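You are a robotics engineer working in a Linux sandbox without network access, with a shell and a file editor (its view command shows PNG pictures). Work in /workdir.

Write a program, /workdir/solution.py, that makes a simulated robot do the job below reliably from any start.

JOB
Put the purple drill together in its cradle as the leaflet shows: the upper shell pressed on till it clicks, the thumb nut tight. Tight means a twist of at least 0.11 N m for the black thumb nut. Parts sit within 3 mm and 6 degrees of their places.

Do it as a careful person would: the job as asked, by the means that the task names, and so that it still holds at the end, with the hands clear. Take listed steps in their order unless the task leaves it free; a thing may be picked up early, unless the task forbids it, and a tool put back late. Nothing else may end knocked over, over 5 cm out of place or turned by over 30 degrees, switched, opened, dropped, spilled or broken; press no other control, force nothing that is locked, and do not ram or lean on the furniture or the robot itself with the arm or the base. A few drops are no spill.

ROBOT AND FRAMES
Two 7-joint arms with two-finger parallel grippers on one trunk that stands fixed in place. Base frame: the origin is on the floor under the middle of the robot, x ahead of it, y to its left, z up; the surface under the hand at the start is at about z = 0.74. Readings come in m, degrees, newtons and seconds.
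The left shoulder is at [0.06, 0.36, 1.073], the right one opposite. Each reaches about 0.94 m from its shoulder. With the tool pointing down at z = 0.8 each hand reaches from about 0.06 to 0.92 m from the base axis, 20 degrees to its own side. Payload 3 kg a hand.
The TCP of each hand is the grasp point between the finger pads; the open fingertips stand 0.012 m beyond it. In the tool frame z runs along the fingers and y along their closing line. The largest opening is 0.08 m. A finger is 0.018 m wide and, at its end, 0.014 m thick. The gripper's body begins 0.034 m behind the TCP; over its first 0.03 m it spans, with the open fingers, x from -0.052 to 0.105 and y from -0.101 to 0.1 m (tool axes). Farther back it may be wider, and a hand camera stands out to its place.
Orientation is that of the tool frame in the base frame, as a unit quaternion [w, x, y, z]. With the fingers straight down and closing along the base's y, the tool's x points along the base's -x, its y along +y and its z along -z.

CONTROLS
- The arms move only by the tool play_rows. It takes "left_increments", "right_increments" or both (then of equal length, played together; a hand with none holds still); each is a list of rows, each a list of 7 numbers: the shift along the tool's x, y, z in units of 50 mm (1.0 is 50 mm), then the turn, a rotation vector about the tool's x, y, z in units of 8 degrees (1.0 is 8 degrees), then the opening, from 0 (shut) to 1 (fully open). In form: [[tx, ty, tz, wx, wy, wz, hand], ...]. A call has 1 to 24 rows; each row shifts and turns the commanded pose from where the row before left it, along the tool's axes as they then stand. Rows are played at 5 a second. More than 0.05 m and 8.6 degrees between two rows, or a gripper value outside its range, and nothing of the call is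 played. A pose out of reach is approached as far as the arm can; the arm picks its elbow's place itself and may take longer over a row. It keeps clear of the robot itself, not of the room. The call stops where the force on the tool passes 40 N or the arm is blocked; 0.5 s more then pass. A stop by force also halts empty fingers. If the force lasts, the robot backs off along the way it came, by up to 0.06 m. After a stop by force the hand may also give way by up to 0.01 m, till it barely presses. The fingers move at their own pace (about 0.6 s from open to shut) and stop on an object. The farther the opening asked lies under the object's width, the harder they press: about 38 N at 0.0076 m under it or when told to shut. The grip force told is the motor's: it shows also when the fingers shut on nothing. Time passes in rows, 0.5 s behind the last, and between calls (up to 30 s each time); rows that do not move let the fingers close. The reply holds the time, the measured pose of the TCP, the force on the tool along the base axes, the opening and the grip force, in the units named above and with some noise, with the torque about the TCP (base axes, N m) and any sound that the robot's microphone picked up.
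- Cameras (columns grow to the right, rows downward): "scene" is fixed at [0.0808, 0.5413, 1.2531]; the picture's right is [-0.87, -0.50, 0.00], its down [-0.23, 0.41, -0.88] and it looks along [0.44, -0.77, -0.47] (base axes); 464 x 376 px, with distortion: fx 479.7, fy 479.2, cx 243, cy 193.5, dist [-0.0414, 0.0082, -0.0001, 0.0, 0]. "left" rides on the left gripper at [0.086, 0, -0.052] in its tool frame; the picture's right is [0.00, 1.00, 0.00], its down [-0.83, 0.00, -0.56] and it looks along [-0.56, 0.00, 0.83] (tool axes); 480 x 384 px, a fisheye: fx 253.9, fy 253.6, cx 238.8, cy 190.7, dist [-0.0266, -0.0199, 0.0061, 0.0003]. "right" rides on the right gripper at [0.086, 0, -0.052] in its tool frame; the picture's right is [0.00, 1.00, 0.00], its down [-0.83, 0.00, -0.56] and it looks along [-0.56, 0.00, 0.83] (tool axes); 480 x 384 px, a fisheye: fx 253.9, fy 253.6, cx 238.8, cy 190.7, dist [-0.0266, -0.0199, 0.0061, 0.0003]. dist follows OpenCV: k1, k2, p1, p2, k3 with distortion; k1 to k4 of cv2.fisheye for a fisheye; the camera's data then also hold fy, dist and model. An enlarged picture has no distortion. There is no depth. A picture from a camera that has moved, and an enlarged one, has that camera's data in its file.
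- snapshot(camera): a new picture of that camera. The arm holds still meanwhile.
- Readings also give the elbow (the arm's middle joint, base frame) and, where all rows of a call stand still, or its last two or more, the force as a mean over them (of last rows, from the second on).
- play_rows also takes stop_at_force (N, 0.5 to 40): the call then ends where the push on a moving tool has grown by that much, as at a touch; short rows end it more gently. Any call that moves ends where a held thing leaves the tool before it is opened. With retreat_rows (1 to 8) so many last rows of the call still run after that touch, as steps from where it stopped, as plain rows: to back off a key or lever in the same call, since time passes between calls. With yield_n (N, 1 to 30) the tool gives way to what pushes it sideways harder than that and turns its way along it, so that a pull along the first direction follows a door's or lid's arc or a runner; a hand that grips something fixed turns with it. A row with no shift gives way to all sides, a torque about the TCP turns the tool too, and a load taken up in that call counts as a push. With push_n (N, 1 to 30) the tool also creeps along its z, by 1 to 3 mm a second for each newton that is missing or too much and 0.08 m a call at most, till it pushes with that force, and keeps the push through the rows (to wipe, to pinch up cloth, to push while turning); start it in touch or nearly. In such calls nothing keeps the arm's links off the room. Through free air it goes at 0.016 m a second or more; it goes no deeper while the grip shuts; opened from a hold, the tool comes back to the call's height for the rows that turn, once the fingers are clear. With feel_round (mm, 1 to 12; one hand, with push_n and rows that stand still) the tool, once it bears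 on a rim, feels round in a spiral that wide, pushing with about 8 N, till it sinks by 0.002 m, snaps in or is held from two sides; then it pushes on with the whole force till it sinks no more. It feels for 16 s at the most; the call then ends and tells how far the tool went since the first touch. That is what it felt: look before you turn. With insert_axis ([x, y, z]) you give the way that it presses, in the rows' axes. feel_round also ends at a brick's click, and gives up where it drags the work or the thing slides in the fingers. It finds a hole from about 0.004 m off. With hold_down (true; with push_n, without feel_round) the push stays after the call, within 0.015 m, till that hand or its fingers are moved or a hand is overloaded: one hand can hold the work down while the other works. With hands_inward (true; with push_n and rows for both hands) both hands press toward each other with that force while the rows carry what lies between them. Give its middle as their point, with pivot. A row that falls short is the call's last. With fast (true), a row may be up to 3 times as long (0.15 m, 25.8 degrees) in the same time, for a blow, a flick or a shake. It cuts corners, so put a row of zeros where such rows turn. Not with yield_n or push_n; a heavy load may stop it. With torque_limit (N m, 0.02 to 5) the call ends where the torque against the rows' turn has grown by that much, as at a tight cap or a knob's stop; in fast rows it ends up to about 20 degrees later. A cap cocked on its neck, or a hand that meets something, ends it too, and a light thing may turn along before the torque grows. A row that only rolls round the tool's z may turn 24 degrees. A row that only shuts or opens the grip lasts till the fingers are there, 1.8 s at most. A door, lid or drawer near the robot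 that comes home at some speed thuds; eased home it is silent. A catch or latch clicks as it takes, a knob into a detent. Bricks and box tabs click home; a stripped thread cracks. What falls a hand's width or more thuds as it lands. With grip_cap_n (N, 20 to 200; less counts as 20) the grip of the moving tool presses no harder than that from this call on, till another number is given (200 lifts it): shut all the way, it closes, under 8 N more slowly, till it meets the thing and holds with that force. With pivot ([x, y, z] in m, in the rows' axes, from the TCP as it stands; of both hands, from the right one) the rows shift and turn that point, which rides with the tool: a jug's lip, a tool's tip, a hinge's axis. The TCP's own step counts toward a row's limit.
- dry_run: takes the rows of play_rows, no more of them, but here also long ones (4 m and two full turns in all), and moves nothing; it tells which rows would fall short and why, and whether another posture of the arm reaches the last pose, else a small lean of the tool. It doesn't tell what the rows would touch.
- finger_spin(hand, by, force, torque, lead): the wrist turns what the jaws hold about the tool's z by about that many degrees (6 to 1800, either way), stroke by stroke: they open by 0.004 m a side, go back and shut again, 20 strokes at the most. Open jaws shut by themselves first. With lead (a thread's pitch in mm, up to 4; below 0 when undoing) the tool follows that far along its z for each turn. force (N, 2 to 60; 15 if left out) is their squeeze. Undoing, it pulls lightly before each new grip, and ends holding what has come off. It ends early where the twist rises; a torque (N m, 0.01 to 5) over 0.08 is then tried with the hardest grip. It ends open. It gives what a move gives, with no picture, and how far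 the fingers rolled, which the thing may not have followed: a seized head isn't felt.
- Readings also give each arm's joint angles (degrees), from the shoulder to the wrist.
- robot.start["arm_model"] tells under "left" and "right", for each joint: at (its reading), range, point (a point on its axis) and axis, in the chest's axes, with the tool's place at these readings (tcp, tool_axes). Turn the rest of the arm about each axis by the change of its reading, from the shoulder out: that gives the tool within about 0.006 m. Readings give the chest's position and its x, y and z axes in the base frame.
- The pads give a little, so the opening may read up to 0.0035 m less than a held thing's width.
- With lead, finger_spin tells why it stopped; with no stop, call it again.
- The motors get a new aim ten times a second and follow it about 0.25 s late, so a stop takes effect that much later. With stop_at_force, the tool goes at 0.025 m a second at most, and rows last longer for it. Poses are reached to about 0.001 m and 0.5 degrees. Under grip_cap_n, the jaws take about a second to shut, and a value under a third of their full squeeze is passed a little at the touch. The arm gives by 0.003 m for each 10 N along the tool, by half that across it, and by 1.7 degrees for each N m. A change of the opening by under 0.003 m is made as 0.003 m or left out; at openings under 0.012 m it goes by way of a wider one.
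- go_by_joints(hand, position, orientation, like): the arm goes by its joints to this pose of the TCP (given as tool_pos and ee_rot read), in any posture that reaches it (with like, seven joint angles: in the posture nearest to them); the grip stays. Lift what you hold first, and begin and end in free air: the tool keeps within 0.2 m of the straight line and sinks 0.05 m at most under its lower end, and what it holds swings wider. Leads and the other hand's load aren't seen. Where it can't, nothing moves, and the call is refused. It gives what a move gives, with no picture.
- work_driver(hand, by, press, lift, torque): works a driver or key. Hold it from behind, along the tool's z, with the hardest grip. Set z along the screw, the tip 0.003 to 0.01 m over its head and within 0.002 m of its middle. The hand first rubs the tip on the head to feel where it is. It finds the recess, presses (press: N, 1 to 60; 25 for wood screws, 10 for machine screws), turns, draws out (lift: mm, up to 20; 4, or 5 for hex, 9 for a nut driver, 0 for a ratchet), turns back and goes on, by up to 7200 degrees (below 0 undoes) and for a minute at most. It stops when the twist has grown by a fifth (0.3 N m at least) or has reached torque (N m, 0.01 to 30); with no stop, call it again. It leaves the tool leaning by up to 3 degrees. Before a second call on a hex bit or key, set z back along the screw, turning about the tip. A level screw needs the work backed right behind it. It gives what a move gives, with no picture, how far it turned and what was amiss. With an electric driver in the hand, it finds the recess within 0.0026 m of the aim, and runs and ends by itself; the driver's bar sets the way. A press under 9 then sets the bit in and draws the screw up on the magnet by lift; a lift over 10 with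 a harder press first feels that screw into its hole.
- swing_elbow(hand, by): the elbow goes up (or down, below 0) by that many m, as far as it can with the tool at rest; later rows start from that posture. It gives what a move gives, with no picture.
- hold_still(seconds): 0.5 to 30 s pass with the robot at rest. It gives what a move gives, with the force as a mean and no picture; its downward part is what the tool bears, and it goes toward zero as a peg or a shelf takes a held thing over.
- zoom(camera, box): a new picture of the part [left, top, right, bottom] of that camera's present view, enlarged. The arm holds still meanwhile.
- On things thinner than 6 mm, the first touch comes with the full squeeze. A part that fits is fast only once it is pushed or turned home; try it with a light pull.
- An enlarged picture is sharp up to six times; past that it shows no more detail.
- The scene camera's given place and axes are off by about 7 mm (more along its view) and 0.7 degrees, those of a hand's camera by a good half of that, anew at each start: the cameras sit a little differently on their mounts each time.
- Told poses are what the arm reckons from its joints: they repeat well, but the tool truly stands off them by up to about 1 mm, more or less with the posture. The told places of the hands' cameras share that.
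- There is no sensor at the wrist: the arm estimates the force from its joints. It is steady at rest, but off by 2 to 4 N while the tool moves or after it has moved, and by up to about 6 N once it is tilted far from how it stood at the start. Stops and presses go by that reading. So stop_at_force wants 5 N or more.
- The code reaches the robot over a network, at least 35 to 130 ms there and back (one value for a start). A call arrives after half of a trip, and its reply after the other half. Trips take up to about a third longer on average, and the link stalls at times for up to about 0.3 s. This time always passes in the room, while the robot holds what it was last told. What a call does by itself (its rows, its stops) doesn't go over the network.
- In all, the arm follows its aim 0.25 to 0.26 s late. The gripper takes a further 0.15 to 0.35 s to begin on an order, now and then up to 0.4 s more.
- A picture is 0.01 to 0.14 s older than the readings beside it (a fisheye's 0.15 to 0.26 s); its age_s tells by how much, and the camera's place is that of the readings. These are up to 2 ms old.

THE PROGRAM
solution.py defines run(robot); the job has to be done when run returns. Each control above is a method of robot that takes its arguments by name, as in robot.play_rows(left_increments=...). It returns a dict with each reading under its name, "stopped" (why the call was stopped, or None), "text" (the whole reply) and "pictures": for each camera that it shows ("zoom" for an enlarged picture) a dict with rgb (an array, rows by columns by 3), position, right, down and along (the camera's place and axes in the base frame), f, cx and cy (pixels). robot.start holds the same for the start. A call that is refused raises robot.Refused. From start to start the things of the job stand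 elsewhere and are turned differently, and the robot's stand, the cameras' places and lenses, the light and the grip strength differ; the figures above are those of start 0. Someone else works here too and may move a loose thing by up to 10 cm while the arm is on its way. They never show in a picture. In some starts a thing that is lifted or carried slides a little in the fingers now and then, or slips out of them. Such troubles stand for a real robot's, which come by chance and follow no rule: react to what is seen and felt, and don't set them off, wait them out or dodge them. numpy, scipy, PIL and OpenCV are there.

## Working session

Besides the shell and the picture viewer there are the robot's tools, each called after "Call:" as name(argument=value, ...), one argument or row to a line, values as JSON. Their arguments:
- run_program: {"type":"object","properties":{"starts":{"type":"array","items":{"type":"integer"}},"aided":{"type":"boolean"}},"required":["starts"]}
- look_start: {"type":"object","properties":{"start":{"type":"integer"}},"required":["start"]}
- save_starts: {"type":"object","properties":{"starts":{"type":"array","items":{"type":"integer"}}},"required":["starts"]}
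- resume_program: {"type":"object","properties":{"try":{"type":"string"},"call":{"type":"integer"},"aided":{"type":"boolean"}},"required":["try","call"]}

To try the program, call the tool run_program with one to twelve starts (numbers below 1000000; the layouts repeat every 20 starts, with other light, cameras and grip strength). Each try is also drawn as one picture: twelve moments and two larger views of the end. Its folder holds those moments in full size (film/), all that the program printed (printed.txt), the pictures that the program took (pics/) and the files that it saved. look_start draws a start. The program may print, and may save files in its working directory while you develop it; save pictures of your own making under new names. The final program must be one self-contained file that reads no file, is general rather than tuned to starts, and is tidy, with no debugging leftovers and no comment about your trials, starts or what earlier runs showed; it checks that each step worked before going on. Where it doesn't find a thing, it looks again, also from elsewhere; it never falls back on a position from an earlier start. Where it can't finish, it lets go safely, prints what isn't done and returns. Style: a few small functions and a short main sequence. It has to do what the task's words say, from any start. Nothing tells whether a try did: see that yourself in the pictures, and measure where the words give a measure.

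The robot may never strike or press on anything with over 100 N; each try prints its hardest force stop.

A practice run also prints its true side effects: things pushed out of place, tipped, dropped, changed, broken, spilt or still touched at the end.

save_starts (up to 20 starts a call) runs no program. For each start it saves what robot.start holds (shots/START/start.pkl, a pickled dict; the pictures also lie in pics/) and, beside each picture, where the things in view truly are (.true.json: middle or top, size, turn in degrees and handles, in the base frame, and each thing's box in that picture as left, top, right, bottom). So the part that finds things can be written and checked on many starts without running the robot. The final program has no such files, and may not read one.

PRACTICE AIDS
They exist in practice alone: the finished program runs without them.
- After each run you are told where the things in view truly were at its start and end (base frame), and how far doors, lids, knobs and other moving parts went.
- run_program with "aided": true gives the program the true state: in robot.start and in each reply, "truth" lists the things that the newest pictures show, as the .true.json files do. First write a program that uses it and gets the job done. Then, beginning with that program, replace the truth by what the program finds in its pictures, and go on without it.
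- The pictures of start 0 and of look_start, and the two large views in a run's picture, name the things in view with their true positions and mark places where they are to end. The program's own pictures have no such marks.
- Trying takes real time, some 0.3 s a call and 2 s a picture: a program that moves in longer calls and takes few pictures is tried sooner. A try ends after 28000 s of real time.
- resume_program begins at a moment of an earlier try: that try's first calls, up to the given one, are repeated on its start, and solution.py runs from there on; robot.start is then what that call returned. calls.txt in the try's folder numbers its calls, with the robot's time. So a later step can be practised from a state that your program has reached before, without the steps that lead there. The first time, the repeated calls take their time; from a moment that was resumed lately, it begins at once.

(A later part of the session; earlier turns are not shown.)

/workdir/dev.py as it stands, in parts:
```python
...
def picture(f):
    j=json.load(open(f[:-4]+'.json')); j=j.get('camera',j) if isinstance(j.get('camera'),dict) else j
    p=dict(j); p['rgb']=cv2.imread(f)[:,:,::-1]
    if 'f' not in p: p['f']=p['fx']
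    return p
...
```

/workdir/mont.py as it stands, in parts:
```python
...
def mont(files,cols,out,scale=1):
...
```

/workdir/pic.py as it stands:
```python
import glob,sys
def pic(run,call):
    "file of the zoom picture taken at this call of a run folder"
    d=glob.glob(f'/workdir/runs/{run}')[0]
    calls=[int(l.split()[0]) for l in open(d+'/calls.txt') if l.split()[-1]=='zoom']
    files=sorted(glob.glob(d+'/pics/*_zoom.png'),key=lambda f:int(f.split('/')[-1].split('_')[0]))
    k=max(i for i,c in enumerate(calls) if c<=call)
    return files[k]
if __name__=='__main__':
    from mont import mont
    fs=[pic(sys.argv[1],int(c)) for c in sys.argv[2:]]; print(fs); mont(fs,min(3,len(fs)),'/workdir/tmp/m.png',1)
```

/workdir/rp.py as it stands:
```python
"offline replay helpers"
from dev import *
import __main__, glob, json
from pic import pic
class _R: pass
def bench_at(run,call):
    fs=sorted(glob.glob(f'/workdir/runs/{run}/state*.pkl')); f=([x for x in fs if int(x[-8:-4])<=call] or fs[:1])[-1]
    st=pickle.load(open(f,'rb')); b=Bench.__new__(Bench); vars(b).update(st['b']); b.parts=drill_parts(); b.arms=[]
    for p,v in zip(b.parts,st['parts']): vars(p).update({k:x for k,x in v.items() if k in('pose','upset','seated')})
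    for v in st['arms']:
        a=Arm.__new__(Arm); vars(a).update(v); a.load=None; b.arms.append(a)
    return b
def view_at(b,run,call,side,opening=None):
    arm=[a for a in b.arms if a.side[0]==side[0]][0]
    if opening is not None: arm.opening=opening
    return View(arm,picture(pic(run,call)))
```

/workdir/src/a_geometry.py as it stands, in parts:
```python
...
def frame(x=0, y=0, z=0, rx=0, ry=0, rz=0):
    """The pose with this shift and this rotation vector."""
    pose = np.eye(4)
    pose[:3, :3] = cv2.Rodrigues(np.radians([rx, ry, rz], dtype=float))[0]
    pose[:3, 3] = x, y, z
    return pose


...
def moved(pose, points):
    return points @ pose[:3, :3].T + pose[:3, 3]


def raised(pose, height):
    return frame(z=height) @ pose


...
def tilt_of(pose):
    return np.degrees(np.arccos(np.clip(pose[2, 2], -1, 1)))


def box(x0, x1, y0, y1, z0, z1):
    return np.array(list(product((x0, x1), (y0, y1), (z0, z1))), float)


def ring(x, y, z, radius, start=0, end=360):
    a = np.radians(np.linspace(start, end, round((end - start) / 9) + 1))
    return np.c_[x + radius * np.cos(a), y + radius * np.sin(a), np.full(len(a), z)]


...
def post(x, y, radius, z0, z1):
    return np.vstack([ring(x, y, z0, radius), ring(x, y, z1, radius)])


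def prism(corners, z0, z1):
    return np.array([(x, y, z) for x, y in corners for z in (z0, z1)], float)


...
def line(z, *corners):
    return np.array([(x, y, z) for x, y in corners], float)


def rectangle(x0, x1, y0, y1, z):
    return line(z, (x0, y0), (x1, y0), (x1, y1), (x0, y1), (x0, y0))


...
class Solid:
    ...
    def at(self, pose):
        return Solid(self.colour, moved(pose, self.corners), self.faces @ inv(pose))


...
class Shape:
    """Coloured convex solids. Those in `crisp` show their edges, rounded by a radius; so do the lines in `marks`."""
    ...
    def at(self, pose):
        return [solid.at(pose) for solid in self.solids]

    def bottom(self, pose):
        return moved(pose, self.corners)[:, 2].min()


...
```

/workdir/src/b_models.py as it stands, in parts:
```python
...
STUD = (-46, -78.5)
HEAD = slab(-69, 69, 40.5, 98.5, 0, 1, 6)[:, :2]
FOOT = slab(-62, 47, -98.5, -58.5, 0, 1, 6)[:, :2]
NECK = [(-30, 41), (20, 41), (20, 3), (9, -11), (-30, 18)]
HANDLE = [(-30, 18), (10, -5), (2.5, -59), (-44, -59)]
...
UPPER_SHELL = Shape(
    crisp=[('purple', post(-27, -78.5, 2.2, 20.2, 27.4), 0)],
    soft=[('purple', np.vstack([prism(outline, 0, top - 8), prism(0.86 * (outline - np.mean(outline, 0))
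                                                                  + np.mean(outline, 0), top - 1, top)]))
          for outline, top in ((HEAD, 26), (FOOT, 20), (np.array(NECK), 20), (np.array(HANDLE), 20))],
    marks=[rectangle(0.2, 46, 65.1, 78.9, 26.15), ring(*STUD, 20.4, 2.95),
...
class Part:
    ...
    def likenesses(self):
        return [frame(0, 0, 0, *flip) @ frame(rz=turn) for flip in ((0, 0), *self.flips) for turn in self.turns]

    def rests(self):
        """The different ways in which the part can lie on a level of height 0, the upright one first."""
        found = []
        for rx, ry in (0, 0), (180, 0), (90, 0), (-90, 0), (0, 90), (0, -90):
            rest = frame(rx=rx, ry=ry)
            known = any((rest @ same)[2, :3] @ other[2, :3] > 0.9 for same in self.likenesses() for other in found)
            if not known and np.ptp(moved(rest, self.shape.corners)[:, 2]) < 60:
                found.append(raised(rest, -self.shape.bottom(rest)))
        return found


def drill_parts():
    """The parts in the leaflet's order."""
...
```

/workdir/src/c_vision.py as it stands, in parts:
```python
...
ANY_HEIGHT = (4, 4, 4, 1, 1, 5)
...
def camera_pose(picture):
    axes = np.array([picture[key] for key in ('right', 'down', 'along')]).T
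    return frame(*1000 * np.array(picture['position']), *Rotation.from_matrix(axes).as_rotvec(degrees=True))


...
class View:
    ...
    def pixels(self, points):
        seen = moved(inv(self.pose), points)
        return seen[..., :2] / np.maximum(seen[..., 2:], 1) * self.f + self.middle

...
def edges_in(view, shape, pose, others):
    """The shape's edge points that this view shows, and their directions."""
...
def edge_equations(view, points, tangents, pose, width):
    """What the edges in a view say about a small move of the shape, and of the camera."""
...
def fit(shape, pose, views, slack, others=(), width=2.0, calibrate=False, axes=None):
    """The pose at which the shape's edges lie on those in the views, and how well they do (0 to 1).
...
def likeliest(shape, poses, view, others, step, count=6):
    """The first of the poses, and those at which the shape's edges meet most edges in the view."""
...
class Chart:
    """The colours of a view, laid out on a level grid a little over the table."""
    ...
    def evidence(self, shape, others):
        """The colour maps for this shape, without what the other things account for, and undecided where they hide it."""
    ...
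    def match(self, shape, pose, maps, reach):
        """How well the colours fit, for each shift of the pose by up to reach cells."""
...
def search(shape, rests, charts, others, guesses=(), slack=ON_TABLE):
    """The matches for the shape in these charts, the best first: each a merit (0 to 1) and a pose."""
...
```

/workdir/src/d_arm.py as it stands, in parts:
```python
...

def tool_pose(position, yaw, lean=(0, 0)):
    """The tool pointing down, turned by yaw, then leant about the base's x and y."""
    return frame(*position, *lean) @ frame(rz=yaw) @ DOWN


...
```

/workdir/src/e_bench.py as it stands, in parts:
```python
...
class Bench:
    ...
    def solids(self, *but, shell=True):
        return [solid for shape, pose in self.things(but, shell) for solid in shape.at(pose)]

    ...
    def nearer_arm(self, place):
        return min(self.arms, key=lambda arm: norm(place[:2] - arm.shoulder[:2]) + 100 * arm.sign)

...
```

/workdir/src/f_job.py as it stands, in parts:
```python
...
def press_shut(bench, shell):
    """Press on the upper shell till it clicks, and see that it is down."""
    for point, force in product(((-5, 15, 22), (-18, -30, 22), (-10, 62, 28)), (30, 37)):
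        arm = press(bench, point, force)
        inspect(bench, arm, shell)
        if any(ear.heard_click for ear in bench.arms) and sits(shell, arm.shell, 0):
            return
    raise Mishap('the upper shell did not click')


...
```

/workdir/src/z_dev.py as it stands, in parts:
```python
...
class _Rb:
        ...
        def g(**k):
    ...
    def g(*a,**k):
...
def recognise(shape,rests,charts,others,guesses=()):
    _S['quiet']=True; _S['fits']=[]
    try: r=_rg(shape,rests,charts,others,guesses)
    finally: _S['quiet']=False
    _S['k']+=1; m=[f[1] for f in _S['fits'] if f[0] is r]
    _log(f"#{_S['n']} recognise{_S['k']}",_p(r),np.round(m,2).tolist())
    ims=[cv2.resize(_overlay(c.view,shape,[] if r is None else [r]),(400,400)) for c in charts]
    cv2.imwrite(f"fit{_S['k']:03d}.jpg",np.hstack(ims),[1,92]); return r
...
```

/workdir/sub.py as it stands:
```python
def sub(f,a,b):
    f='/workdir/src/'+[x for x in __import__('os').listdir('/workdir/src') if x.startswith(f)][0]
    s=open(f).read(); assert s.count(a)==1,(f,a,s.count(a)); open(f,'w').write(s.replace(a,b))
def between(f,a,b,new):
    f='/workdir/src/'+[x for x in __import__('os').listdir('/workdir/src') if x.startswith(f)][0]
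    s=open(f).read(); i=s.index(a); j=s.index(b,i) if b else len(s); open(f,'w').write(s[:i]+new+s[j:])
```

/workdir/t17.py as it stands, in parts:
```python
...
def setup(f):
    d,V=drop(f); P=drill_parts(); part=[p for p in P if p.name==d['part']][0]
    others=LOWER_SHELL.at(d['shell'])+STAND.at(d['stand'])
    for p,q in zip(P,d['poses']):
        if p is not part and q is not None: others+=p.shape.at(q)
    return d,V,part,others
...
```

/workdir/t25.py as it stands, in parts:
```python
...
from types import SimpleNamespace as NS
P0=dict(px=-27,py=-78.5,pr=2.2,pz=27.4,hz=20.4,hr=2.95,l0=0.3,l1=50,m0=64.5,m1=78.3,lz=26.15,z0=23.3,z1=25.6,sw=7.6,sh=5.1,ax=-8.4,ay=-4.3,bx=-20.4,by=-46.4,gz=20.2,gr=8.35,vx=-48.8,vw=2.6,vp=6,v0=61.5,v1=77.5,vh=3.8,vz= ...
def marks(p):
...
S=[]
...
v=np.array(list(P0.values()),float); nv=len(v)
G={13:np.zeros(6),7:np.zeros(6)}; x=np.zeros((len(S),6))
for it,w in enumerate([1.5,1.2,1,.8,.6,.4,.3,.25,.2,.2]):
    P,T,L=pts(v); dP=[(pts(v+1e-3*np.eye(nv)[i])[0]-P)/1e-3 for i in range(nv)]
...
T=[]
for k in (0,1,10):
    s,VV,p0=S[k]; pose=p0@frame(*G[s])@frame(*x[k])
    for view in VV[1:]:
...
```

View /workdir/tmp/m.png

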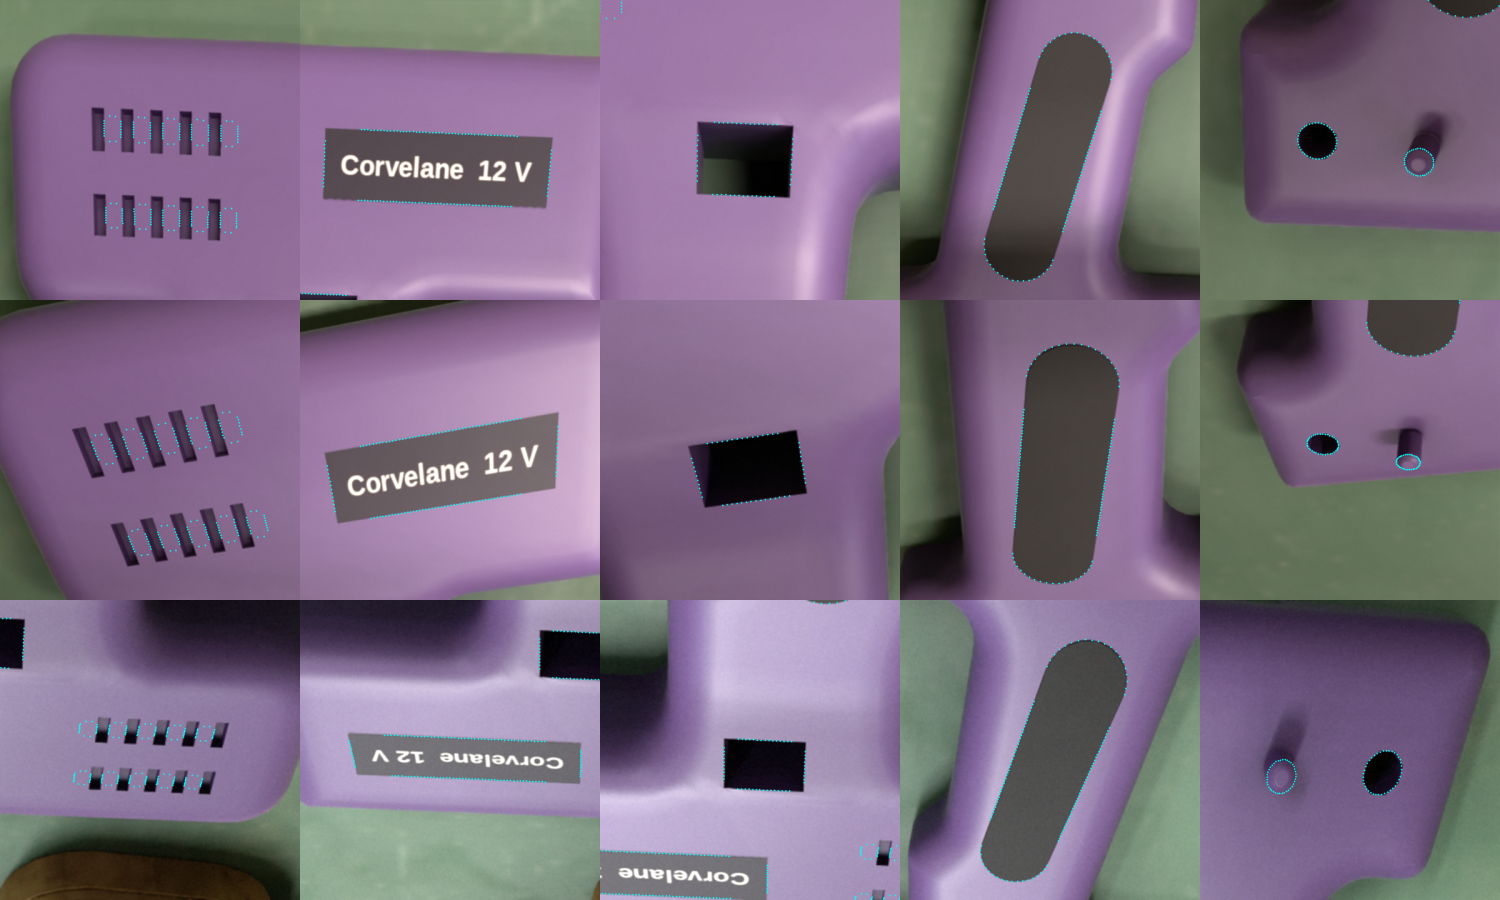

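```bash
cd /workdir && python - <<'E'
s=open('t25.py').read()
s=s.replace("G={13:np.zeros(6),7:np.zeros(6)}","G={13:np.array([-.94,-.19,0,0,0,1.]),7:np.array([-.98,.25,0,0,0,1.09])}").replace("[1.5,1.2,1,.8,.6,.4,.3,.25,.2,.2]","[.5,.4,.3,.25,.2,.2,.2]")
s=s.replace("pr=2.2,pz=27.4,hz=20.4,hr=2.95,l0=0.3,l1=50,m0=64.5,m1=78.3,lz=26.15,z0=23.3,z1=25.6","pr=2.5,pz=28,hz=21,hr=3.4,l0=0,l1=50,m0=64.5,m1=78.5,lz=27.2,z0=23.8,z1=26.8").replace("gz=20.2,gr=8.35","gz=21.2,gr=8.5").replace("vx=-48.8,vw=2.6","vx=-49,vw=2.5").replace("vh=3.8,vz=26.1","vh=4,vz=27")
open('t25.py','w').write(s)
E
OMP_NUM_THREADS=1 python t25.py
cat > t26.py <<'E'
from rp import *
exec(open('t25.py').read().split("T=[]\nfor k in (0,1,10)")[0].replace('print(','(lambda *a:0)('))
T=[]
for k in (0,1,2,3,4,5,6,7,8,9,10,12):
    s,VV,p0=S[k]; pose=p0@frame(*G[s])@frame(*x[k]); view=VV[0]
    im=np.clip(view.image*1.3,0,255).astype(np.uint8)[:,:,::-1].copy()
    for so in UPPER_SHELL.at(pose): cv2.polylines(im,[cv2.convexHull(np.int32(view.pixels(so.corners).round()))],True,(255,255,0))
    T.append(im)
mont([T[i] for i in (0,1,3,5,9,11)],3,'tmp/m.png')
E
OMP_NUM_THREADS=1 python t26.py
```

```text
{'px': -27.01, 'py': -78.48, 'pr': 2.47, 'pz': 28.26, 'hz': 21.22, 'hr': 3.36, 'l0': -0.02, 'l1': 50.04, 'm0': 64.38, 'm1': 78.49, 'lz': 27.29, 'z0': 23.86, 'z1': 26.91, 'sw': 7.65, 'sh': 5.15, 'ax': -8.51, 'ay': -4.56, 'bx': -20.5, 'by': -46.5, 'gz': 21.25, 'gr': 8.53, 'vx': -48.95, 'vw': 2.52, 'vp': 6.0, 'v0': 61.44, 'v1': 77.43, 'vh': 3.96, 'vz': 27.15, 'sy': 39.45}
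{np.str_('vents'): [0.91, 0.03], np.str_('label'): [0.84, 0.05], np.str_('slot'): [0.95, 0.03], np.str_('inlay'): [0.91, 0.03], np.str_('hole'): [0.89, 0.07], np.str_('peg'): [0.5, 0.09]}
{13: [-0.92, -0.17, 0.0, 0.06, 0.03, 1.0], 7: [-0.98, 0.28, -0.0, 0.05, 0.08, 1.1]}
[0.09 0.18 0.12 0.05 0.04 0.02]
```

View /workdir/tmp/m.png

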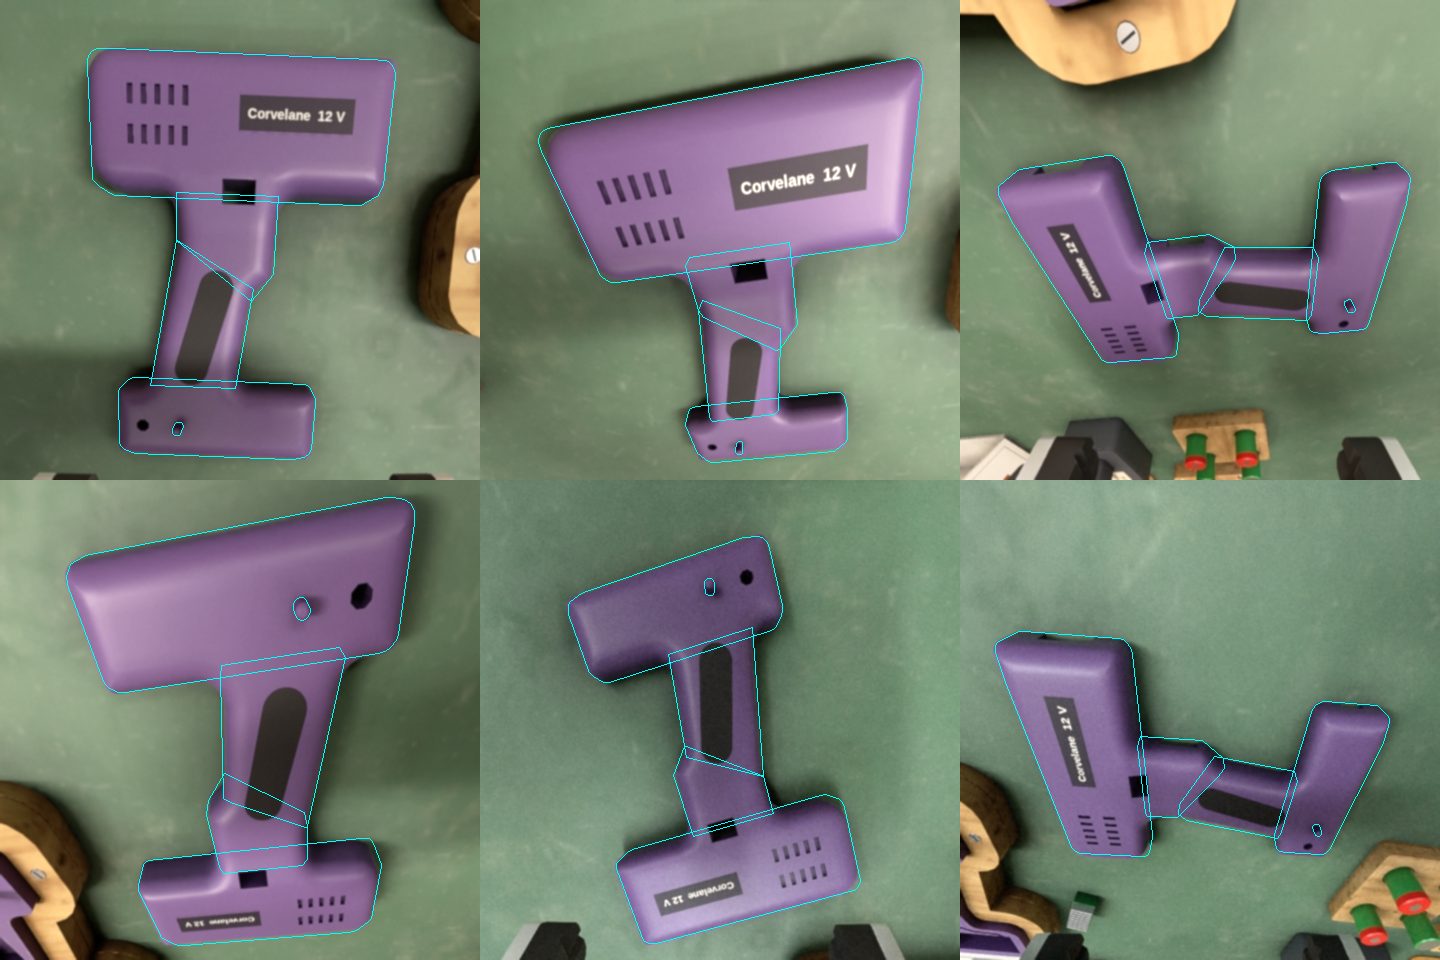

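```bash
cd /workdir && cp -r src src_bak4 && python - <<'E'
from sub import *
between('b','UPPER_SHELL = ','HOLDER = ','''INLAY = np.vstack([ring(-8.5, -4.5, 21.1, 8.5, -16, 164), ring(-20.5, -46.5, 21.1, 8.5, 164, 344)])
UPPER_SHELL = Shape(
    crisp=[('purple', post(-27, -78.5, 2.5, 21, 28.3), 0)],
    soft=[*[('purple', np.vstack([prism(outline, 0, top - 8),
                                  prism(0.86 * (outline - np.mean(outline, 0)) + np.mean(outline, 0), top - 1, top)]))
            for outline, top in ((HEAD, 26.6), (FOOT, 20.8), (np.array(NECK), 20.8), (np.array(HANDLE), 20.8))],
          ('black', box(0, 50, 64.5, 78.5, 26, 27)), ('black', prism(INLAY[:, :2], 20, 21))],
    marks=[rectangle(0, 50, 64.45, 78.55, 27.15), ring(*STUD, 21.05, 3.36), np.vstack([INLAY, INLAY[:1]]),
           np.array([(-6.65, 34.35, 23.7), (8.65, 34.35, 23.7), (8.65, 44.65, 26.75), (-6.65, 44.65, 26.75),
                     (-6.65, 34.35, 23.7)]),
           *[rectangle(x, x + 2.5, y - 4, y + 4, 27) for x in range(-49, -24, 6) for y in (61.5, 77.5)]])

''')
E
cat t9.py; cat t17.py; grep -h -A1 "recognise" runs/02[45]*/log.txt | grep -v "^--" | sed 's/^ *//; s/  */ /g' | paste - - | cut -c1-210 | wc -l
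```

```text
from t6 import *
COL={'steel':(200,200,200),'wood':(120,170,210),'purple':(160,60,130),'grey':(170,170,170),'black':(30,30,30),'red':(0,0,220),'green':(0,140,0),'blue':(200,80,0),'yellow':(0,220,220),'orange':(0,120,255)}
def draw(b,extra=(),sc=0.55):
    im=np.full((int(620*sc),int(1300*sc),3),(130,160,130),np.uint8)
    px=lambda P:np.int32(np.c_[(550-P[:,1])*sc,(980-P[:,0])*sc])
    for u,z in zip(px(b.clutter),b.clutter[:,2]): cv2.circle(im,tuple(map(int,u)),1,(255,255,255),-1)
    for s in sorted(b.solids(),key=lambda s:s.corners[:,2].max()): cv2.fillConvexPoly(im,cv2.convexHull(px(s.corners)),COL[s.colour])
    for c in extra: cv2.polylines(im,[cv2.convexHull(px(c))],True,(0,0,255),1)
    return im
if __name__=='__main__':
    ims=[]
    for s in map(int,sys.argv[1:]):
        b=bench_of(s); g=[c.corners for c in GEARBOX.at(b.shell@frame(77,69.5,0))]
        im=draw(b,g); cv2.putText(im,str(s),(5,25),0,0.9,(0,0,0),2); ims.append(im)
    mont(ims,2,'tmp/a.png')
from dev import *
import sys
F=sorted(glob.glob('runs/023*/drop*.pkl'))
def setup(f):
    d,V=drop(f); P=drill_parts(); part=[p for p in P if p.name==d['part']][0]
    others=LOWER_SHELL.at(d['shell'])+STAND.at(d['stand'])
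    for p,q in zip(P,d['poses']):
        if p is not part and q is not None: others+=p.shape.at(q)
    return d,V,part,others
OFF={'trigger switch':(14,0,0),'work light':(5,0,0),'contact block':(0,-7.5,0)}
def report(part,pose,t):
    if pose is None: return 'NONE'
    e=moved(pose,np.array(OFF.get(part.name,(0,0,0)),float))-1000*np.array(t['centre'])
    tl=[np.degrees(np.arccos(np.clip((pose@s)[2,2],-1,1))) for s in part.likenesses()]
    tl=min(tl,key=lambda x:abs(x-t['tilt']))
    return f"{np.round(e,1)} tilt {tl:.0f}/{t['tilt']}"+(' BAD' if norm(e)>3 or abs(tl-t['tilt'])>6 else '')
if __name__=='__main__':
  ks=range(int(sys.argv[1]),len(F),2) if len(sys.argv)==2 else map(int,sys.argv[2:])
  for k in ks:
    d,V,part,others=setup(F[k]); t0=time.time(); t=d['truth']
    rests=[raised(r,d['table']+h) for r in part.rests() for h in (0,37,62)]
    m=search(part.shape,rests,[Chart(V[0],d['table'])],others,slack=(4,4,4,1,1,5)); t1=time.time()
    c=1000*np.array(t['centre']); w=[(round(float(a),2),int(norm(p[:2,3]-c[:2]))) for a,p in m]
    good=[x for x in w if x[1]<25][:1]; bad=[x for x in w if x[1]>=25][:1]
    pose=recognise(part.shape,rests,[Chart(v,d['table']) for v in (V[1],V[2],V[4])],others)
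    print(k,part.name,good,bad,report(part,pose,t),f'{t1-t0:.0f}s {time.time()-t1:.0f}s',flush=True)
    if pose is not None: cv2.imwrite(f'tmp/rec{k}.png',np.hstack([cv2.resize(overlay(v,[(part.shape,pose)]),(400,400)) for v in (V[1],V[2],V[4])]))
67
```

```bash
cd /workdir && python - <<'E'
from sub import *
sub('b',"np.ptp(moved(rest, self.shape.corners)[:, 2]) < 60","np.ptp(moved(rest, self.shape.corners)[:, 2]) < 75")
E
cat > t27.py <<'E'
"candidate fits with features for all recognise events"
from rp import *
import re,sys,t17
OFF={'trigger switch':(14,0,0),'work light':(5,0,0),'contact block':(0,-7.5,0),'upper shell':(0,0,14.5)}
def events():
    E=[]
    for d in sorted(glob.glob('runs/02[45]*')):
        L=open(d+'/log.txt').read().split('\n'); run=d[5:]
        for a,c in zip(L,L[1:]):
            m=re.match(r'\s*#(\d+) recognise(\d+)',a); k=re.match(r'\s*(FOUND|not here) (.*?) \[(.*?)\] tilt.*err \[(.*?)\] yaw (\S+) tilt (\d+)',c)
            if m and k:
                pose=frame(*map(float,k[3].split())); cen=moved(pose,np.array(OFF.get(k[2],(0,0,0)),float))-np.array(k[4].split(),float)
                E.append(dict(run=run,call=int(m[1]),fit=int(m[2]),part=k[2],centre=cen,tilt=int(k[6]),old=pose))
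    return E+[dict(file=f) for f in t17.F]
def load(e):
    if 'file' in e:
        d,V,part,others=t17.setup(e['file']); e.update(part=part.name,centre=1000*np.array(d['truth']['centre']),tilt=d['truth']['tilt'],run='023',call=0)
        return [V[1],V[2],V[4]],part,others,d['table']
    b=bench_at(e['run'],e['call']); part=[p for p in b.parts if p.name==e['part']][0]
    calls=[int(l.split()[0]) for l in open(f"runs/{e['run']}/calls.txt") if l.split()[-1]=='zoom']; calls=[c for c in calls if c<=e['call']][-3:]
    p=picture(pic(e['run'],calls[0])); eye=1000*np.array(p['position']); ray=camera_pose(p)[:3,:3]@[(240-p['cx'])/p['f'],(240-p['cy'])/p['f'],1]
    side=b.nearer_arm(eye+ray*(b.table-eye[2])/ray[2]).side
    return [view_at(b,e['run'],c,side,60) for c in calls],part,b.solids(part),b.table
def cands(V,part,others,table):
    charts=[Chart(v,table) for v in V]; shape=part.shape; out=[]; maps=[c.evidence(shape,others) for c in charts]
    for ri,rest in enumerate(part.rests()):
        for rank,(_,pose) in enumerate(search(shape,[raised(rest,table+h) for h in (0,37,62)],charts[:1],others,slack=ANY_HEIGHT)[:5]):
            ray=charts[0].eye-pose[:3,3]
            along=[frame(*ray/ray[2]*rise)@pose for rise in sorted(range(-24,25),key=abs)]
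            for j,start in enumerate(likeliest(shape,along,V[1],others,2,count=2)):
                p,merit=fit(shape,start,V,(4,4,4,10,10,10),others,width=2.5)
                n=[len(edges_in(v,shape,p,others)[0]) for v in V]
                col=[float(c.match(shape,p,m,1).max()) for c,m in zip(charts,maps)] if sum(n) else [0]*3
                out.append(dict(pose=p,merit=merit,n=n,col=col,rest=ri,rank=rank,j=j,gap=shape.bottom(p)-table))
    return out
if __name__=='__main__':
    E=events(); R={}
    for k in range(int(sys.argv[1]),len(E),2):
        e=E[k]; t0=time.time(); e['c']=cands(*load(e)); e['t']=time.time()-t0; R[k]=e
    pickle.dump(R,open(f'tmp/cands{sys.argv[1]}.pkl','wb'))
E
export OMP_NUM_THREADS=1; time (python t27.py 0 & python t27.py 1; wait)
```

```text
real	4m44.462s
user	9m11.191s
sys	0m0.515s
```

```bash
cd /workdir && cat > t28.py <<'E'
from rp import *
from t27 import OFF
E={}
for i in (0,1): E.update(pickle.load(open(f'tmp/cands{i}.pkl','rb')))
PP={p.name:p for p in drill_parts()}
def good(e,c):
    part=PP[e['part']]; ok=False
    for s in part.likenesses():
        p=c['pose']@s
        ok|=norm(moved(p,np.array(OFF.get(part.name,(0,0,0)),float))-e['centre'])<3.2 and abs(tilt_of(p)-e['tilt'])<7
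    return ok
def d(c): return f"m{c['merit']:.2f} n{sum(c['n'])} col{np.mean(c['col']):.2f} gap{c['gap']:.1f} t{tilt_of(c['pose']):.0f}" if c else '-'
for e in E.values():
    for c in e['c']: c['good']=good(e,c)
def table(score,show=True):
    nb=0; lo=[];hi=[]
    for k in sorted(E):
        e=E[k]; g=max([c for c in e['c'] if c['good']],key=score,default=None); b=max([c for c in e['c'] if not c['good']],key=score,default=None)
        flag=g is None or (b is not None and score(b)>score(g))
        if g: lo.append(g['merit'])
        if flag and (show or g): print(k,e['run'][:3]+e['run'][9:],e['call'],e['part'],e['tilt'],'| G',d(g),'| B',d(b),'d',b and int(norm(b['pose'][:3,3]-e['centre'])))
    return lo
if __name__=='__main__':
    lo=table(lambda c:np.sqrt(sum(c['n']))*(c['merit']-0.33)-1000*(c['gap']<-2)); print(len(E),np.sort(lo)[:12].round(2).tolist(),np.mean([e['t'] for e in E.values()]))
E
python t28.py
```

```text
30 0252 1000 thumb nut 133 | G - | B - d None
31 0252 1054 thumb nut 133 | G - | B - d None
32 0252 1108 thumb nut 133 | G - | B - d None
33 0252 1132 thumb nut 133 | G - | B - d None
34 0252 1186 thumb nut 133 | G - | B - d None
35 0252 1201 thumb nut 133 | G - | B - d None
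36 0252 1255 thumb nut 133 | G - | B - d None
37 0252 1279 thumb nut 133 | G - | B - d None
38 0252 1333 thumb nut 133 | G - | B - d None
39 0252 1348 thumb nut 133 | G - | B - d None
40 0252 1402 thumb nut 133 | G - | B - d None
41 0252 1430 thumb nut 133 | G - | B - d None
42 0252 1484 thumb nut 133 | G - | B - d None
43 0252 1499 thumb nut 133 | G - | B - d None
44 0252 1553 thumb nut 133 | G - | B - d None
45 0252 1577 thumb nut 133 | G - | B - d None
46 0252 1631 thumb nut 133 | G - | B - d None
47 0252 1685 thumb nut 133 | G - | B - d None
48 0252 1709 thumb nut 133 | G - | B - d None
49 0252 1763 thumb nut 133 | G - | B m0.36 n133 col0.51 gap52.9 t6 d 28
54 0255 510 speed board 0 | G - | B m0.51 n1696 col0.55 gap2.0 t3 d 81
57 0255 891 bit holder 90 | G - | B m0.33 n748 col0.56 gap1.0 t100 d 358
59 0255 944 bit holder 90 | G - | B m0.36 n604 col0.44 gap72.8 t106 d 229
60 0255 968 bit holder 90 | G - | B m0.34 n859 col0.38 gap73.1 t89 d 405
61 0255 1003 bit holder 90 | G - | B m0.44 n637 col0.46 gap95.4 t82 d 272
62 0255 1047 bit holder 90 | G - | B m0.40 n831 col0.50 gap39.0 t100 d 345
63 0255 1081 bit holder 90 | G - | B m0.27 n717 col0.48 gap25.9 t91 d 460
64 0255 1096 bit holder 90 | G - | B - d None
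65 0255 1131 bit holder 90 | G - | B m0.33 n656 col0.54 gap0.5 t92 d 494
66 0255 1146 bit holder 90 | G - | B - d None
115 [0.4, 0.45, 0.5, 0.53, 0.53, 0.54, 0.54, 0.54, 0.54, 0.55, 0.55, 0.56] 4.808469558798748
```

```bash
cd /workdir && ./lg2 025_start2 860 1060 150; grep "search NUT" runs/025_start2/log.txt | sed 's/array//g; s/  */ /g' | tail -12 | cut -c1-170; ./lg2 025_start5 480 545 150
```

```text
#864 [1124s] unwind
#884 recognise88 [588.4 -244.8 750.9 92. -6.7 -10.4] [0.58]
FOUND thumb nut [588.4 -244.8 750.7 89.7 -8.5 -8.5] tilt 90 upset True err [0.4 0.2 -0.3] yaw -178.8 tilt 90
plan right cost 2 pitch -66 roll 0 w 22 open 34 lift 0 set down goal [540. -280. 760.4 5.4 -3.1 -59.9]
#889 sight89 [-0.2 0 0.4 0 -2.1 0 ] [0.6, 0.27, 0.6, 0.25, 0.19, 0.11, 0.08] err [0.1 -0.2 -0.3] yaw 179.1 tilt 90
#910 hold92 SLID [2. -0.1 3.2 -0.4 -18.3 -1.1] thumb nut shift 3.8 [0.51, 0.69, 0.82, 0.6, 0.51, 0.82, 0.59] op 20.8
#912 play_rows {'stop_at_force': 8} STOP: the force on the tool changed by as much as was asked; the commanded p F [-2.6, 2.6, 0.7] pos [0.5501, -0.27
#935 recognise93 [578.9 -256.7 742.3 0.3 -0.8 96.1] [0.61]
FOUND thumb nut [578.9 -256.7 748.7 0 0 96.1] tilt 0 upset False err [0.9 0.3 -0.3] yaw 60.1 tilt 180
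spot thumb nut [578.8 -257. 748.7 0 0 40. ] err [0.8 0 -0.3] yaw 4.0 tilt 180
plan right cost 1 pitch 0 roll 0 w 22 open 34 lift 0 seat goal [542.3 43.5 821.4 0.1 -0.1 -45. ]
#946 sight94 [0 -0.2 0 0 0 -0.7] [0.42, 0.41, 0.24, 0.22, 0.17, 0.22, 0.15] err [0.9 -0.1 -0.3] yaw 3.3 tilt 180
#959 hold97 SLID [-3.1 0 7.9 0.1 -1.5 0 ] thumb nut shift 5.14 [0.31, 0.44, 0.42, 0.39, 0.36, 0.34, 0.42] op 21.2
lowered [-0.2 0.6 6.5 -0.3 -0.1 0 ] lift 0
#977 inspect99 thumb nut [-0.9 0.6 -1.7 -0.8 14.3 0 ] 0.35 NOTSIT err [-1.1 6.5 -10.3] yaw -52.0 tilt 133
!! Mishap the thumb nut is not down in its seat
#1000 recognise100 None []
not here thumb nut [542.9 44.5 819.7 10.7 11.8 -89.4] tilt 14 upset True err [-1.1 6.5 -10.3] yaw -52.0 tilt 133
#1054 recognise101 None []
not here thumb nut [542.9 44.5 819.7 10.7 11.8 -89.4] tilt 14 upset True err [-1.1 6.5 -10.3] yaw -52.0 tilt 133
 #1539 search NUT [(0.35, ([605.9, 10.6, 120.1])), (0.28, ([600.9, 11.7, 120.6])), (0.25, ([605.6, 11. , -2.2]))]
 #1553 search NUT []
 #1563 search NUT [(0.3, ([599.3, 12.2, 119.2])), (0.3, ([610., 9., 117.])), (0.25, ([600.6, 17.5, -14. ]))]
 #1577 search NUT []
 #1617 search NUT [(0.34, ([498.5, 87. , 111.9])), (0.33, ([499.1, 87.4, 120. ])), (0.32, ([498.7, 87.1, 40. ]))]
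 #1631 search NUT []
 #1671 search NUT [(0.35, ([612.5, 8.6, 117.7])), (0.21, ([609.6, 9.6, 5.7]))]
 #1685 search NUT []
 #1695 search NUT [(0.3, ([602.2, 11.2, 118. ])), (0.23, ([602.7, 16.7, -14. ])), (0.23, ([605.4, 16. , -14.1]))]
 #1709 search NUT []
 #1749 search NUT [(0.31, ([518.1, 71. , -0.1])), (0.31, ([518.1, 71. , 0. ])), (0.31, ([518.1, 71. , -0. ]))]
 #1763 search NUT [(0.22, ([ 542.2, 44.6, -112. ])), (0.22, ([542.1, 44.7, 32. ])), (0.22, ([542.2, 44.6, 176. ]))]
FLIPPED [163.8, 24.2, -127.7, 142.2, 10.3, 35.2, -150.6]
FLIPPED [144.0, 37.3, -160.6, 152.0, 13.0, 64.6, -115.9]
#490 [729s] unwind
#510 recognise44 [565.6 -79.5 747.6 1.8 0.5 -94. ] [0.53]
FOUND speed board [565.6 -79.5 750.8 0 0. -94. ] tilt 0 upset False err [79.6 16.5 -0.2] yaw 175.0 tilt 0
spot speed board [566.1 -80.5 750.8 0 0 85.4] err [80.1 15.5 -0.2] yaw -5.6 tilt 0
plan right cost 4 pitch 0 roll 0 w 20 open 32 lift 0 seat goal [638. 65.5 778.9 -0.1 0.1 -90.2]
#521 sight45 [0.7 0.4 -0.1 0 0 -0.4] [0.77, 0.66, 0.66, 0.64, 0.59, 0.77, 0.56] err [79.8 16.3 -0.3] yaw -6.0 tilt 0
lowered [-0.1 0.2 0.2 0 -0.4 0 ] lift 0
```

```bash
cd /workdir && cat > t29.py <<'E'
from t28 import *
sc=lambda c:np.sqrt(sum(c['n']))*(c['merit']-0.33)-1000*(c['gap']<-2)
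R=[]
for k,e in E.items():
    g=max([c for c in e['c'] if c['good']],key=sc,default=None); b=max([c for c in e['c'] if not c['good']],key=sc,default=None)
    if g: R.append((k,e,g,b))
f=lambda k,e,g,b:print(k,e['part'],e['tilt'],'G',d(g),'r',g['rank'],g['j'],'| B',d(b),b and int(norm(b['pose'][:3,3]-g['pose'][:3,3])))
print('low merit'); [f(*r) for r in sorted(R,key=lambda r:r[2]['merit'])[:6]]
print('low col'); [f(*r) for r in sorted(R,key=lambda r:np.mean(r[2]['col']))[:6]]
print('close'); [f(*r) for r in sorted([r for r in R if r[3]],key=lambda r:-sc(r[3])/sc(r[2]))[:14]]
print('gaps',np.sort([r[2]['gap'] for r in R]).round(1)[:12])
print('first rank',np.bincount([min(c['rank'] for c in r[1]['c'] if c['good'] and sc(c)>0.9*sc(r[2])) for r in R]))
E
python t29.py
```

```text
low merit
100 thumb nut 90 G m0.40 n441 col0.58 gap0.5 t91 r 0 0 | B m0.27 n504 col0.56 gap2.2 t93 3
109 speed board 95 G m0.45 n1261 col0.66 gap36.1 t101 r 2 2 | B m0.45 n1186 col0.67 gap35.5 t96 2
29 thumb nut 180 G m0.50 n492 col0.75 gap-0.6 t179 r 0 0 | B m0.61 n317 col0.75 gap-6.5 t1 5
17 thumb nut 90 G m0.53 n374 col0.72 gap0.1 t91 r 2 0 | B m0.26 n371 col0.65 gap14.3 t91 14
99 direction slider 0 G m0.53 n557 col0.73 gap0.1 t0 r 1 1 | B m0.20 n442 col0.65 gap12.7 t1 12
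15 thumb nut 90 G m0.54 n373 col0.71 gap0.4 t90 r 2 0 | B m0.30 n554 col0.67 gap0.8 t170 0
low col
85 thumb nut 90 G m0.56 n69 col0.47 gap20.8 t92 r 0 1 | B m0.21 n420 col0.45 gap35.1 t94 14
72 contact block 0 G m0.81 n727 col0.56 gap38.6 t1 r 1 0 | B m0.55 n685 col0.52 gap38.3 t1 0
103 bit holder 90 G m0.67 n799 col0.56 gap-0.1 t91 r 0 0 | B m0.54 n916 col0.54 gap0.5 t89 10
100 thumb nut 90 G m0.40 n441 col0.58 gap0.5 t91 r 0 0 | B m0.27 n504 col0.56 gap2.2 t93 3
104 motor 0 G m0.60 n1492 col0.58 gap-0.4 t1 r 0 1 | B - None
74 motor 0 G m0.70 n1452 col0.58 gap-0.5 t0 r 0 0 | B m0.33 n1490 col0.54 gap-0.2 t3 6
close
96 bit holder 0 G m0.84 n932 col0.69 gap39.0 t1 r 0 0 | B m0.87 n842 col0.69 gap39.0 t179 0
73 bit holder 0 G m0.88 n884 col0.64 gap-0.0 t1 r 0 1 | B m0.90 n794 col0.64 gap-0.0 t179 0
109 speed board 95 G m0.45 n1261 col0.66 gap36.1 t101 r 2 2 | B m0.45 n1186 col0.67 gap35.5 t96 2
50 gearbox 0 G m0.57 n2771 col0.71 gap-0.4 t0 r 0 0 | B m0.57 n2734 col0.71 gap-0.3 t90 0
12 gearbox 180 G m0.57 n2678 col0.70 gap-0.2 t1 r 0 0 | B m0.56 n2610 col0.69 gap-0.2 t90 0
75 gearbox 0 G m0.69 n2649 col0.65 gap-0.7 t0 r 0 1 | B m0.68 n2581 col0.65 gap-0.7 t90 0
56 bit holder 180 G m0.89 n842 col0.73 gap-0.2 t179 r 0 2 | B m0.81 n997 col0.73 gap-0.3 t1 0
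89 gearbox 0 G m0.62 n2650 col0.72 gap-0.7 t0 r 0 1 | B m0.61 n2585 col0.71 gap-0.7 t90 0
114 gearbox 0 G m0.61 n2769 col0.71 gap-1.0 t1 r 0 0 | B m0.60 n2706 col0.71 gap-1.0 t89 0
83 gearbox 180 G m0.67 n2627 col0.68 gap-0.5 t0 r 0 2 | B m0.65 n2568 col0.68 gap-0.6 t90 0
4 gearbox 0 G m0.57 n2747 col0.64 gap-0.6 t0 r 0 1 | B m0.55 n2680 col0.64 gap-0.7 t90 0
98 gearbox 90 G m0.61 n2632 col0.70 gap-0.8 t90 r 0 2 | B m0.58 n2686 col0.70 gap-0.8 t1 0
3 gearbox 0 G m0.60 n2736 col0.63 gap-0.7 t0 r 0 2 | B m0.58 n2665 col0.63 gap-0.7 t90 0
2 gearbox 0 G m0.60 n2733 col0.64 gap-0.7 t0 r 0 0 | B m0.57 n2665 col0.63 gap-0.7 t89 0
gaps [-1.1 -1.  -0.8 -0.8 -0.7 -0.7 -0.7 -0.7 -0.6 -0.6 -0.6 -0.5]
first rank [84  0  1]
```

```bash
cd /workdir && cat > t30.py <<'E'
from t28 import *
import t27,sys
sc=lambda c:np.sqrt(sum(c['n']))*(c['merit']-0.33)-1000*(c['gap']<-2)
T=[]
for k in map(int,sys.argv[1:]):
    e=E[k]; V,part,others,table=t27.load(dict(e)); g=max([c for c in e['c'] if c['good']],key=sc)
    for v in V:
        u=v.pixels(moved(g['pose'],part.shape.corners)); c=(u.min(0)+u.max(0))/2; h=np.ptp(u,axis=0).max()/2+8; s=200/h
        im=cv2.warpAffine(np.clip(v.image*1.2,0,255).astype(np.uint8)[:,:,::-1],np.c_[np.eye(2)*s,200-s*c],(400,400),flags=cv2.INTER_CUBIC)
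        for p in (v.pixels(moved(g['pose'],edges_in(v,part.shape,g['pose'],others)[0]))-c)*s+200: cv2.circle(im,tuple(map(int,p.round())),1,(255,255,0),-1)
        T.append(im)
mont(T,3,'tmp/m.png')
E
python t30.py 73 56
```

```text
(no output)
```

View /workdir/tmp/m.png

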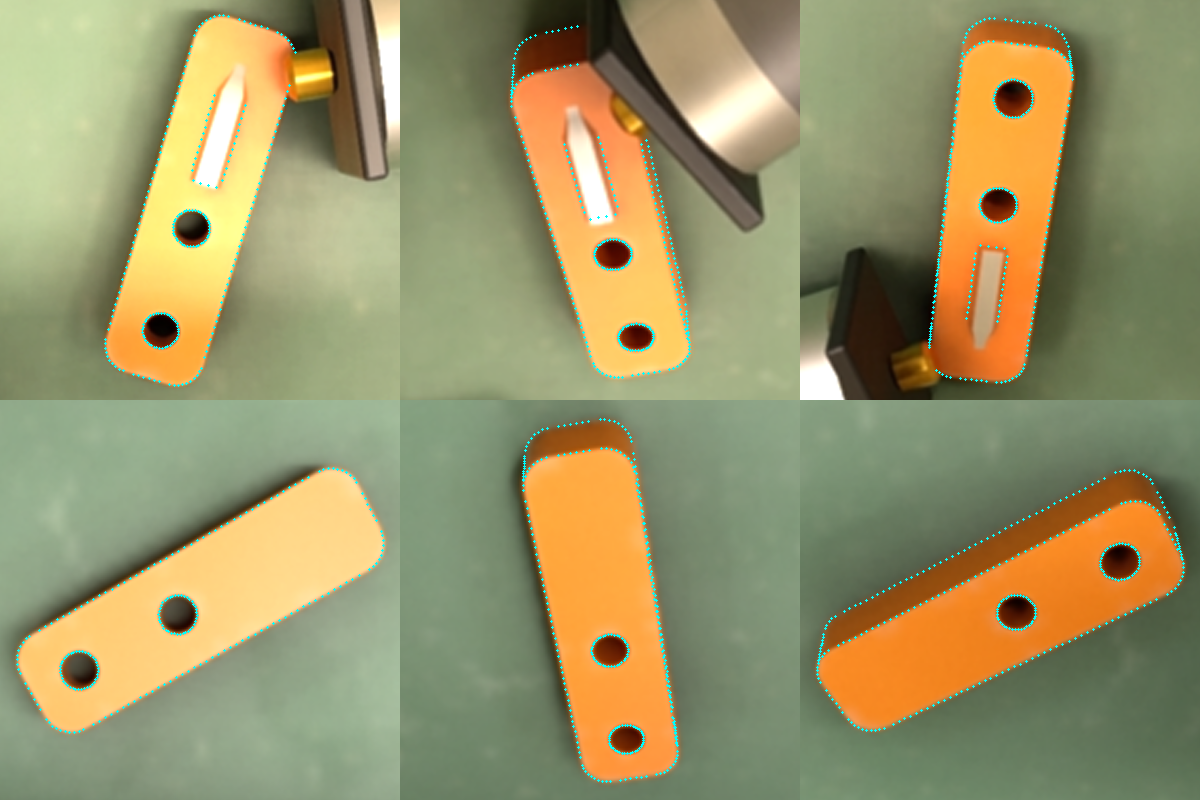

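```bash
cd /workdir && cat > t31.py <<'E'
from t28 import *
import t27
sc=lambda c:np.sqrt(sum(c['n']))*(c['merit']-0.33)-1000*(c['gap']<-2)
D=[]
for k,e in E.items():
    if e['part']=='bit holder' and e['tilt']==0 and any(c['good'] for c in e['c']):
        V,part,others,table=t27.load(dict(e)); g=max([c for c in e['c'] if c['good']],key=sc); D+=[(v,g['pose']) for v in V]
print(len(D))
def pts(v):
    z,w,x0,x1,x2,t=v; m=line(z,(x2,-t),(x1,-w),(x0,-w),(x0,w),(x1,w),(x2,t)); P=[];T=[]
    for a,b,n in zip(m,m[1:],(4,12,3,12,4)):
        for s in .15+.7*(np.arange(n)+.5)/n: P.append(a+(b-a)*s); T.append((b-a)/norm(b-a))
    return np.array(P),np.array(T)
v=np.array([6.5,2.1,4,20,26,.8])
for w in (1,.8,.6,.4,.3,.3):
    P,T=pts(v); dP=[(pts(v+1e-3*np.eye(6)[i])[0]-P)/1e-3 for i in range(6)]; H=np.eye(6)*2; g=np.zeros(6); M=[]
    for view,pose in D:
        rows,off,mer=edge_equations(view,P,T,pose,w); J=np.array([(rows[:,:3]*d).sum(1) for d in dP]).T
        H+=J.T@(J*mer[:,None]); g+=J.T@(mer*off); M.append(mer.mean())
    v+=np.linalg.solve(H,g)
print(v.round(2),np.round(M,2))
E
python t31.py
```

```text
6
[ 7.56  1.86  3.92 19.39 25.94  0.53] [0.88 0.85 0.81 0.91 0.94 0.84]
```

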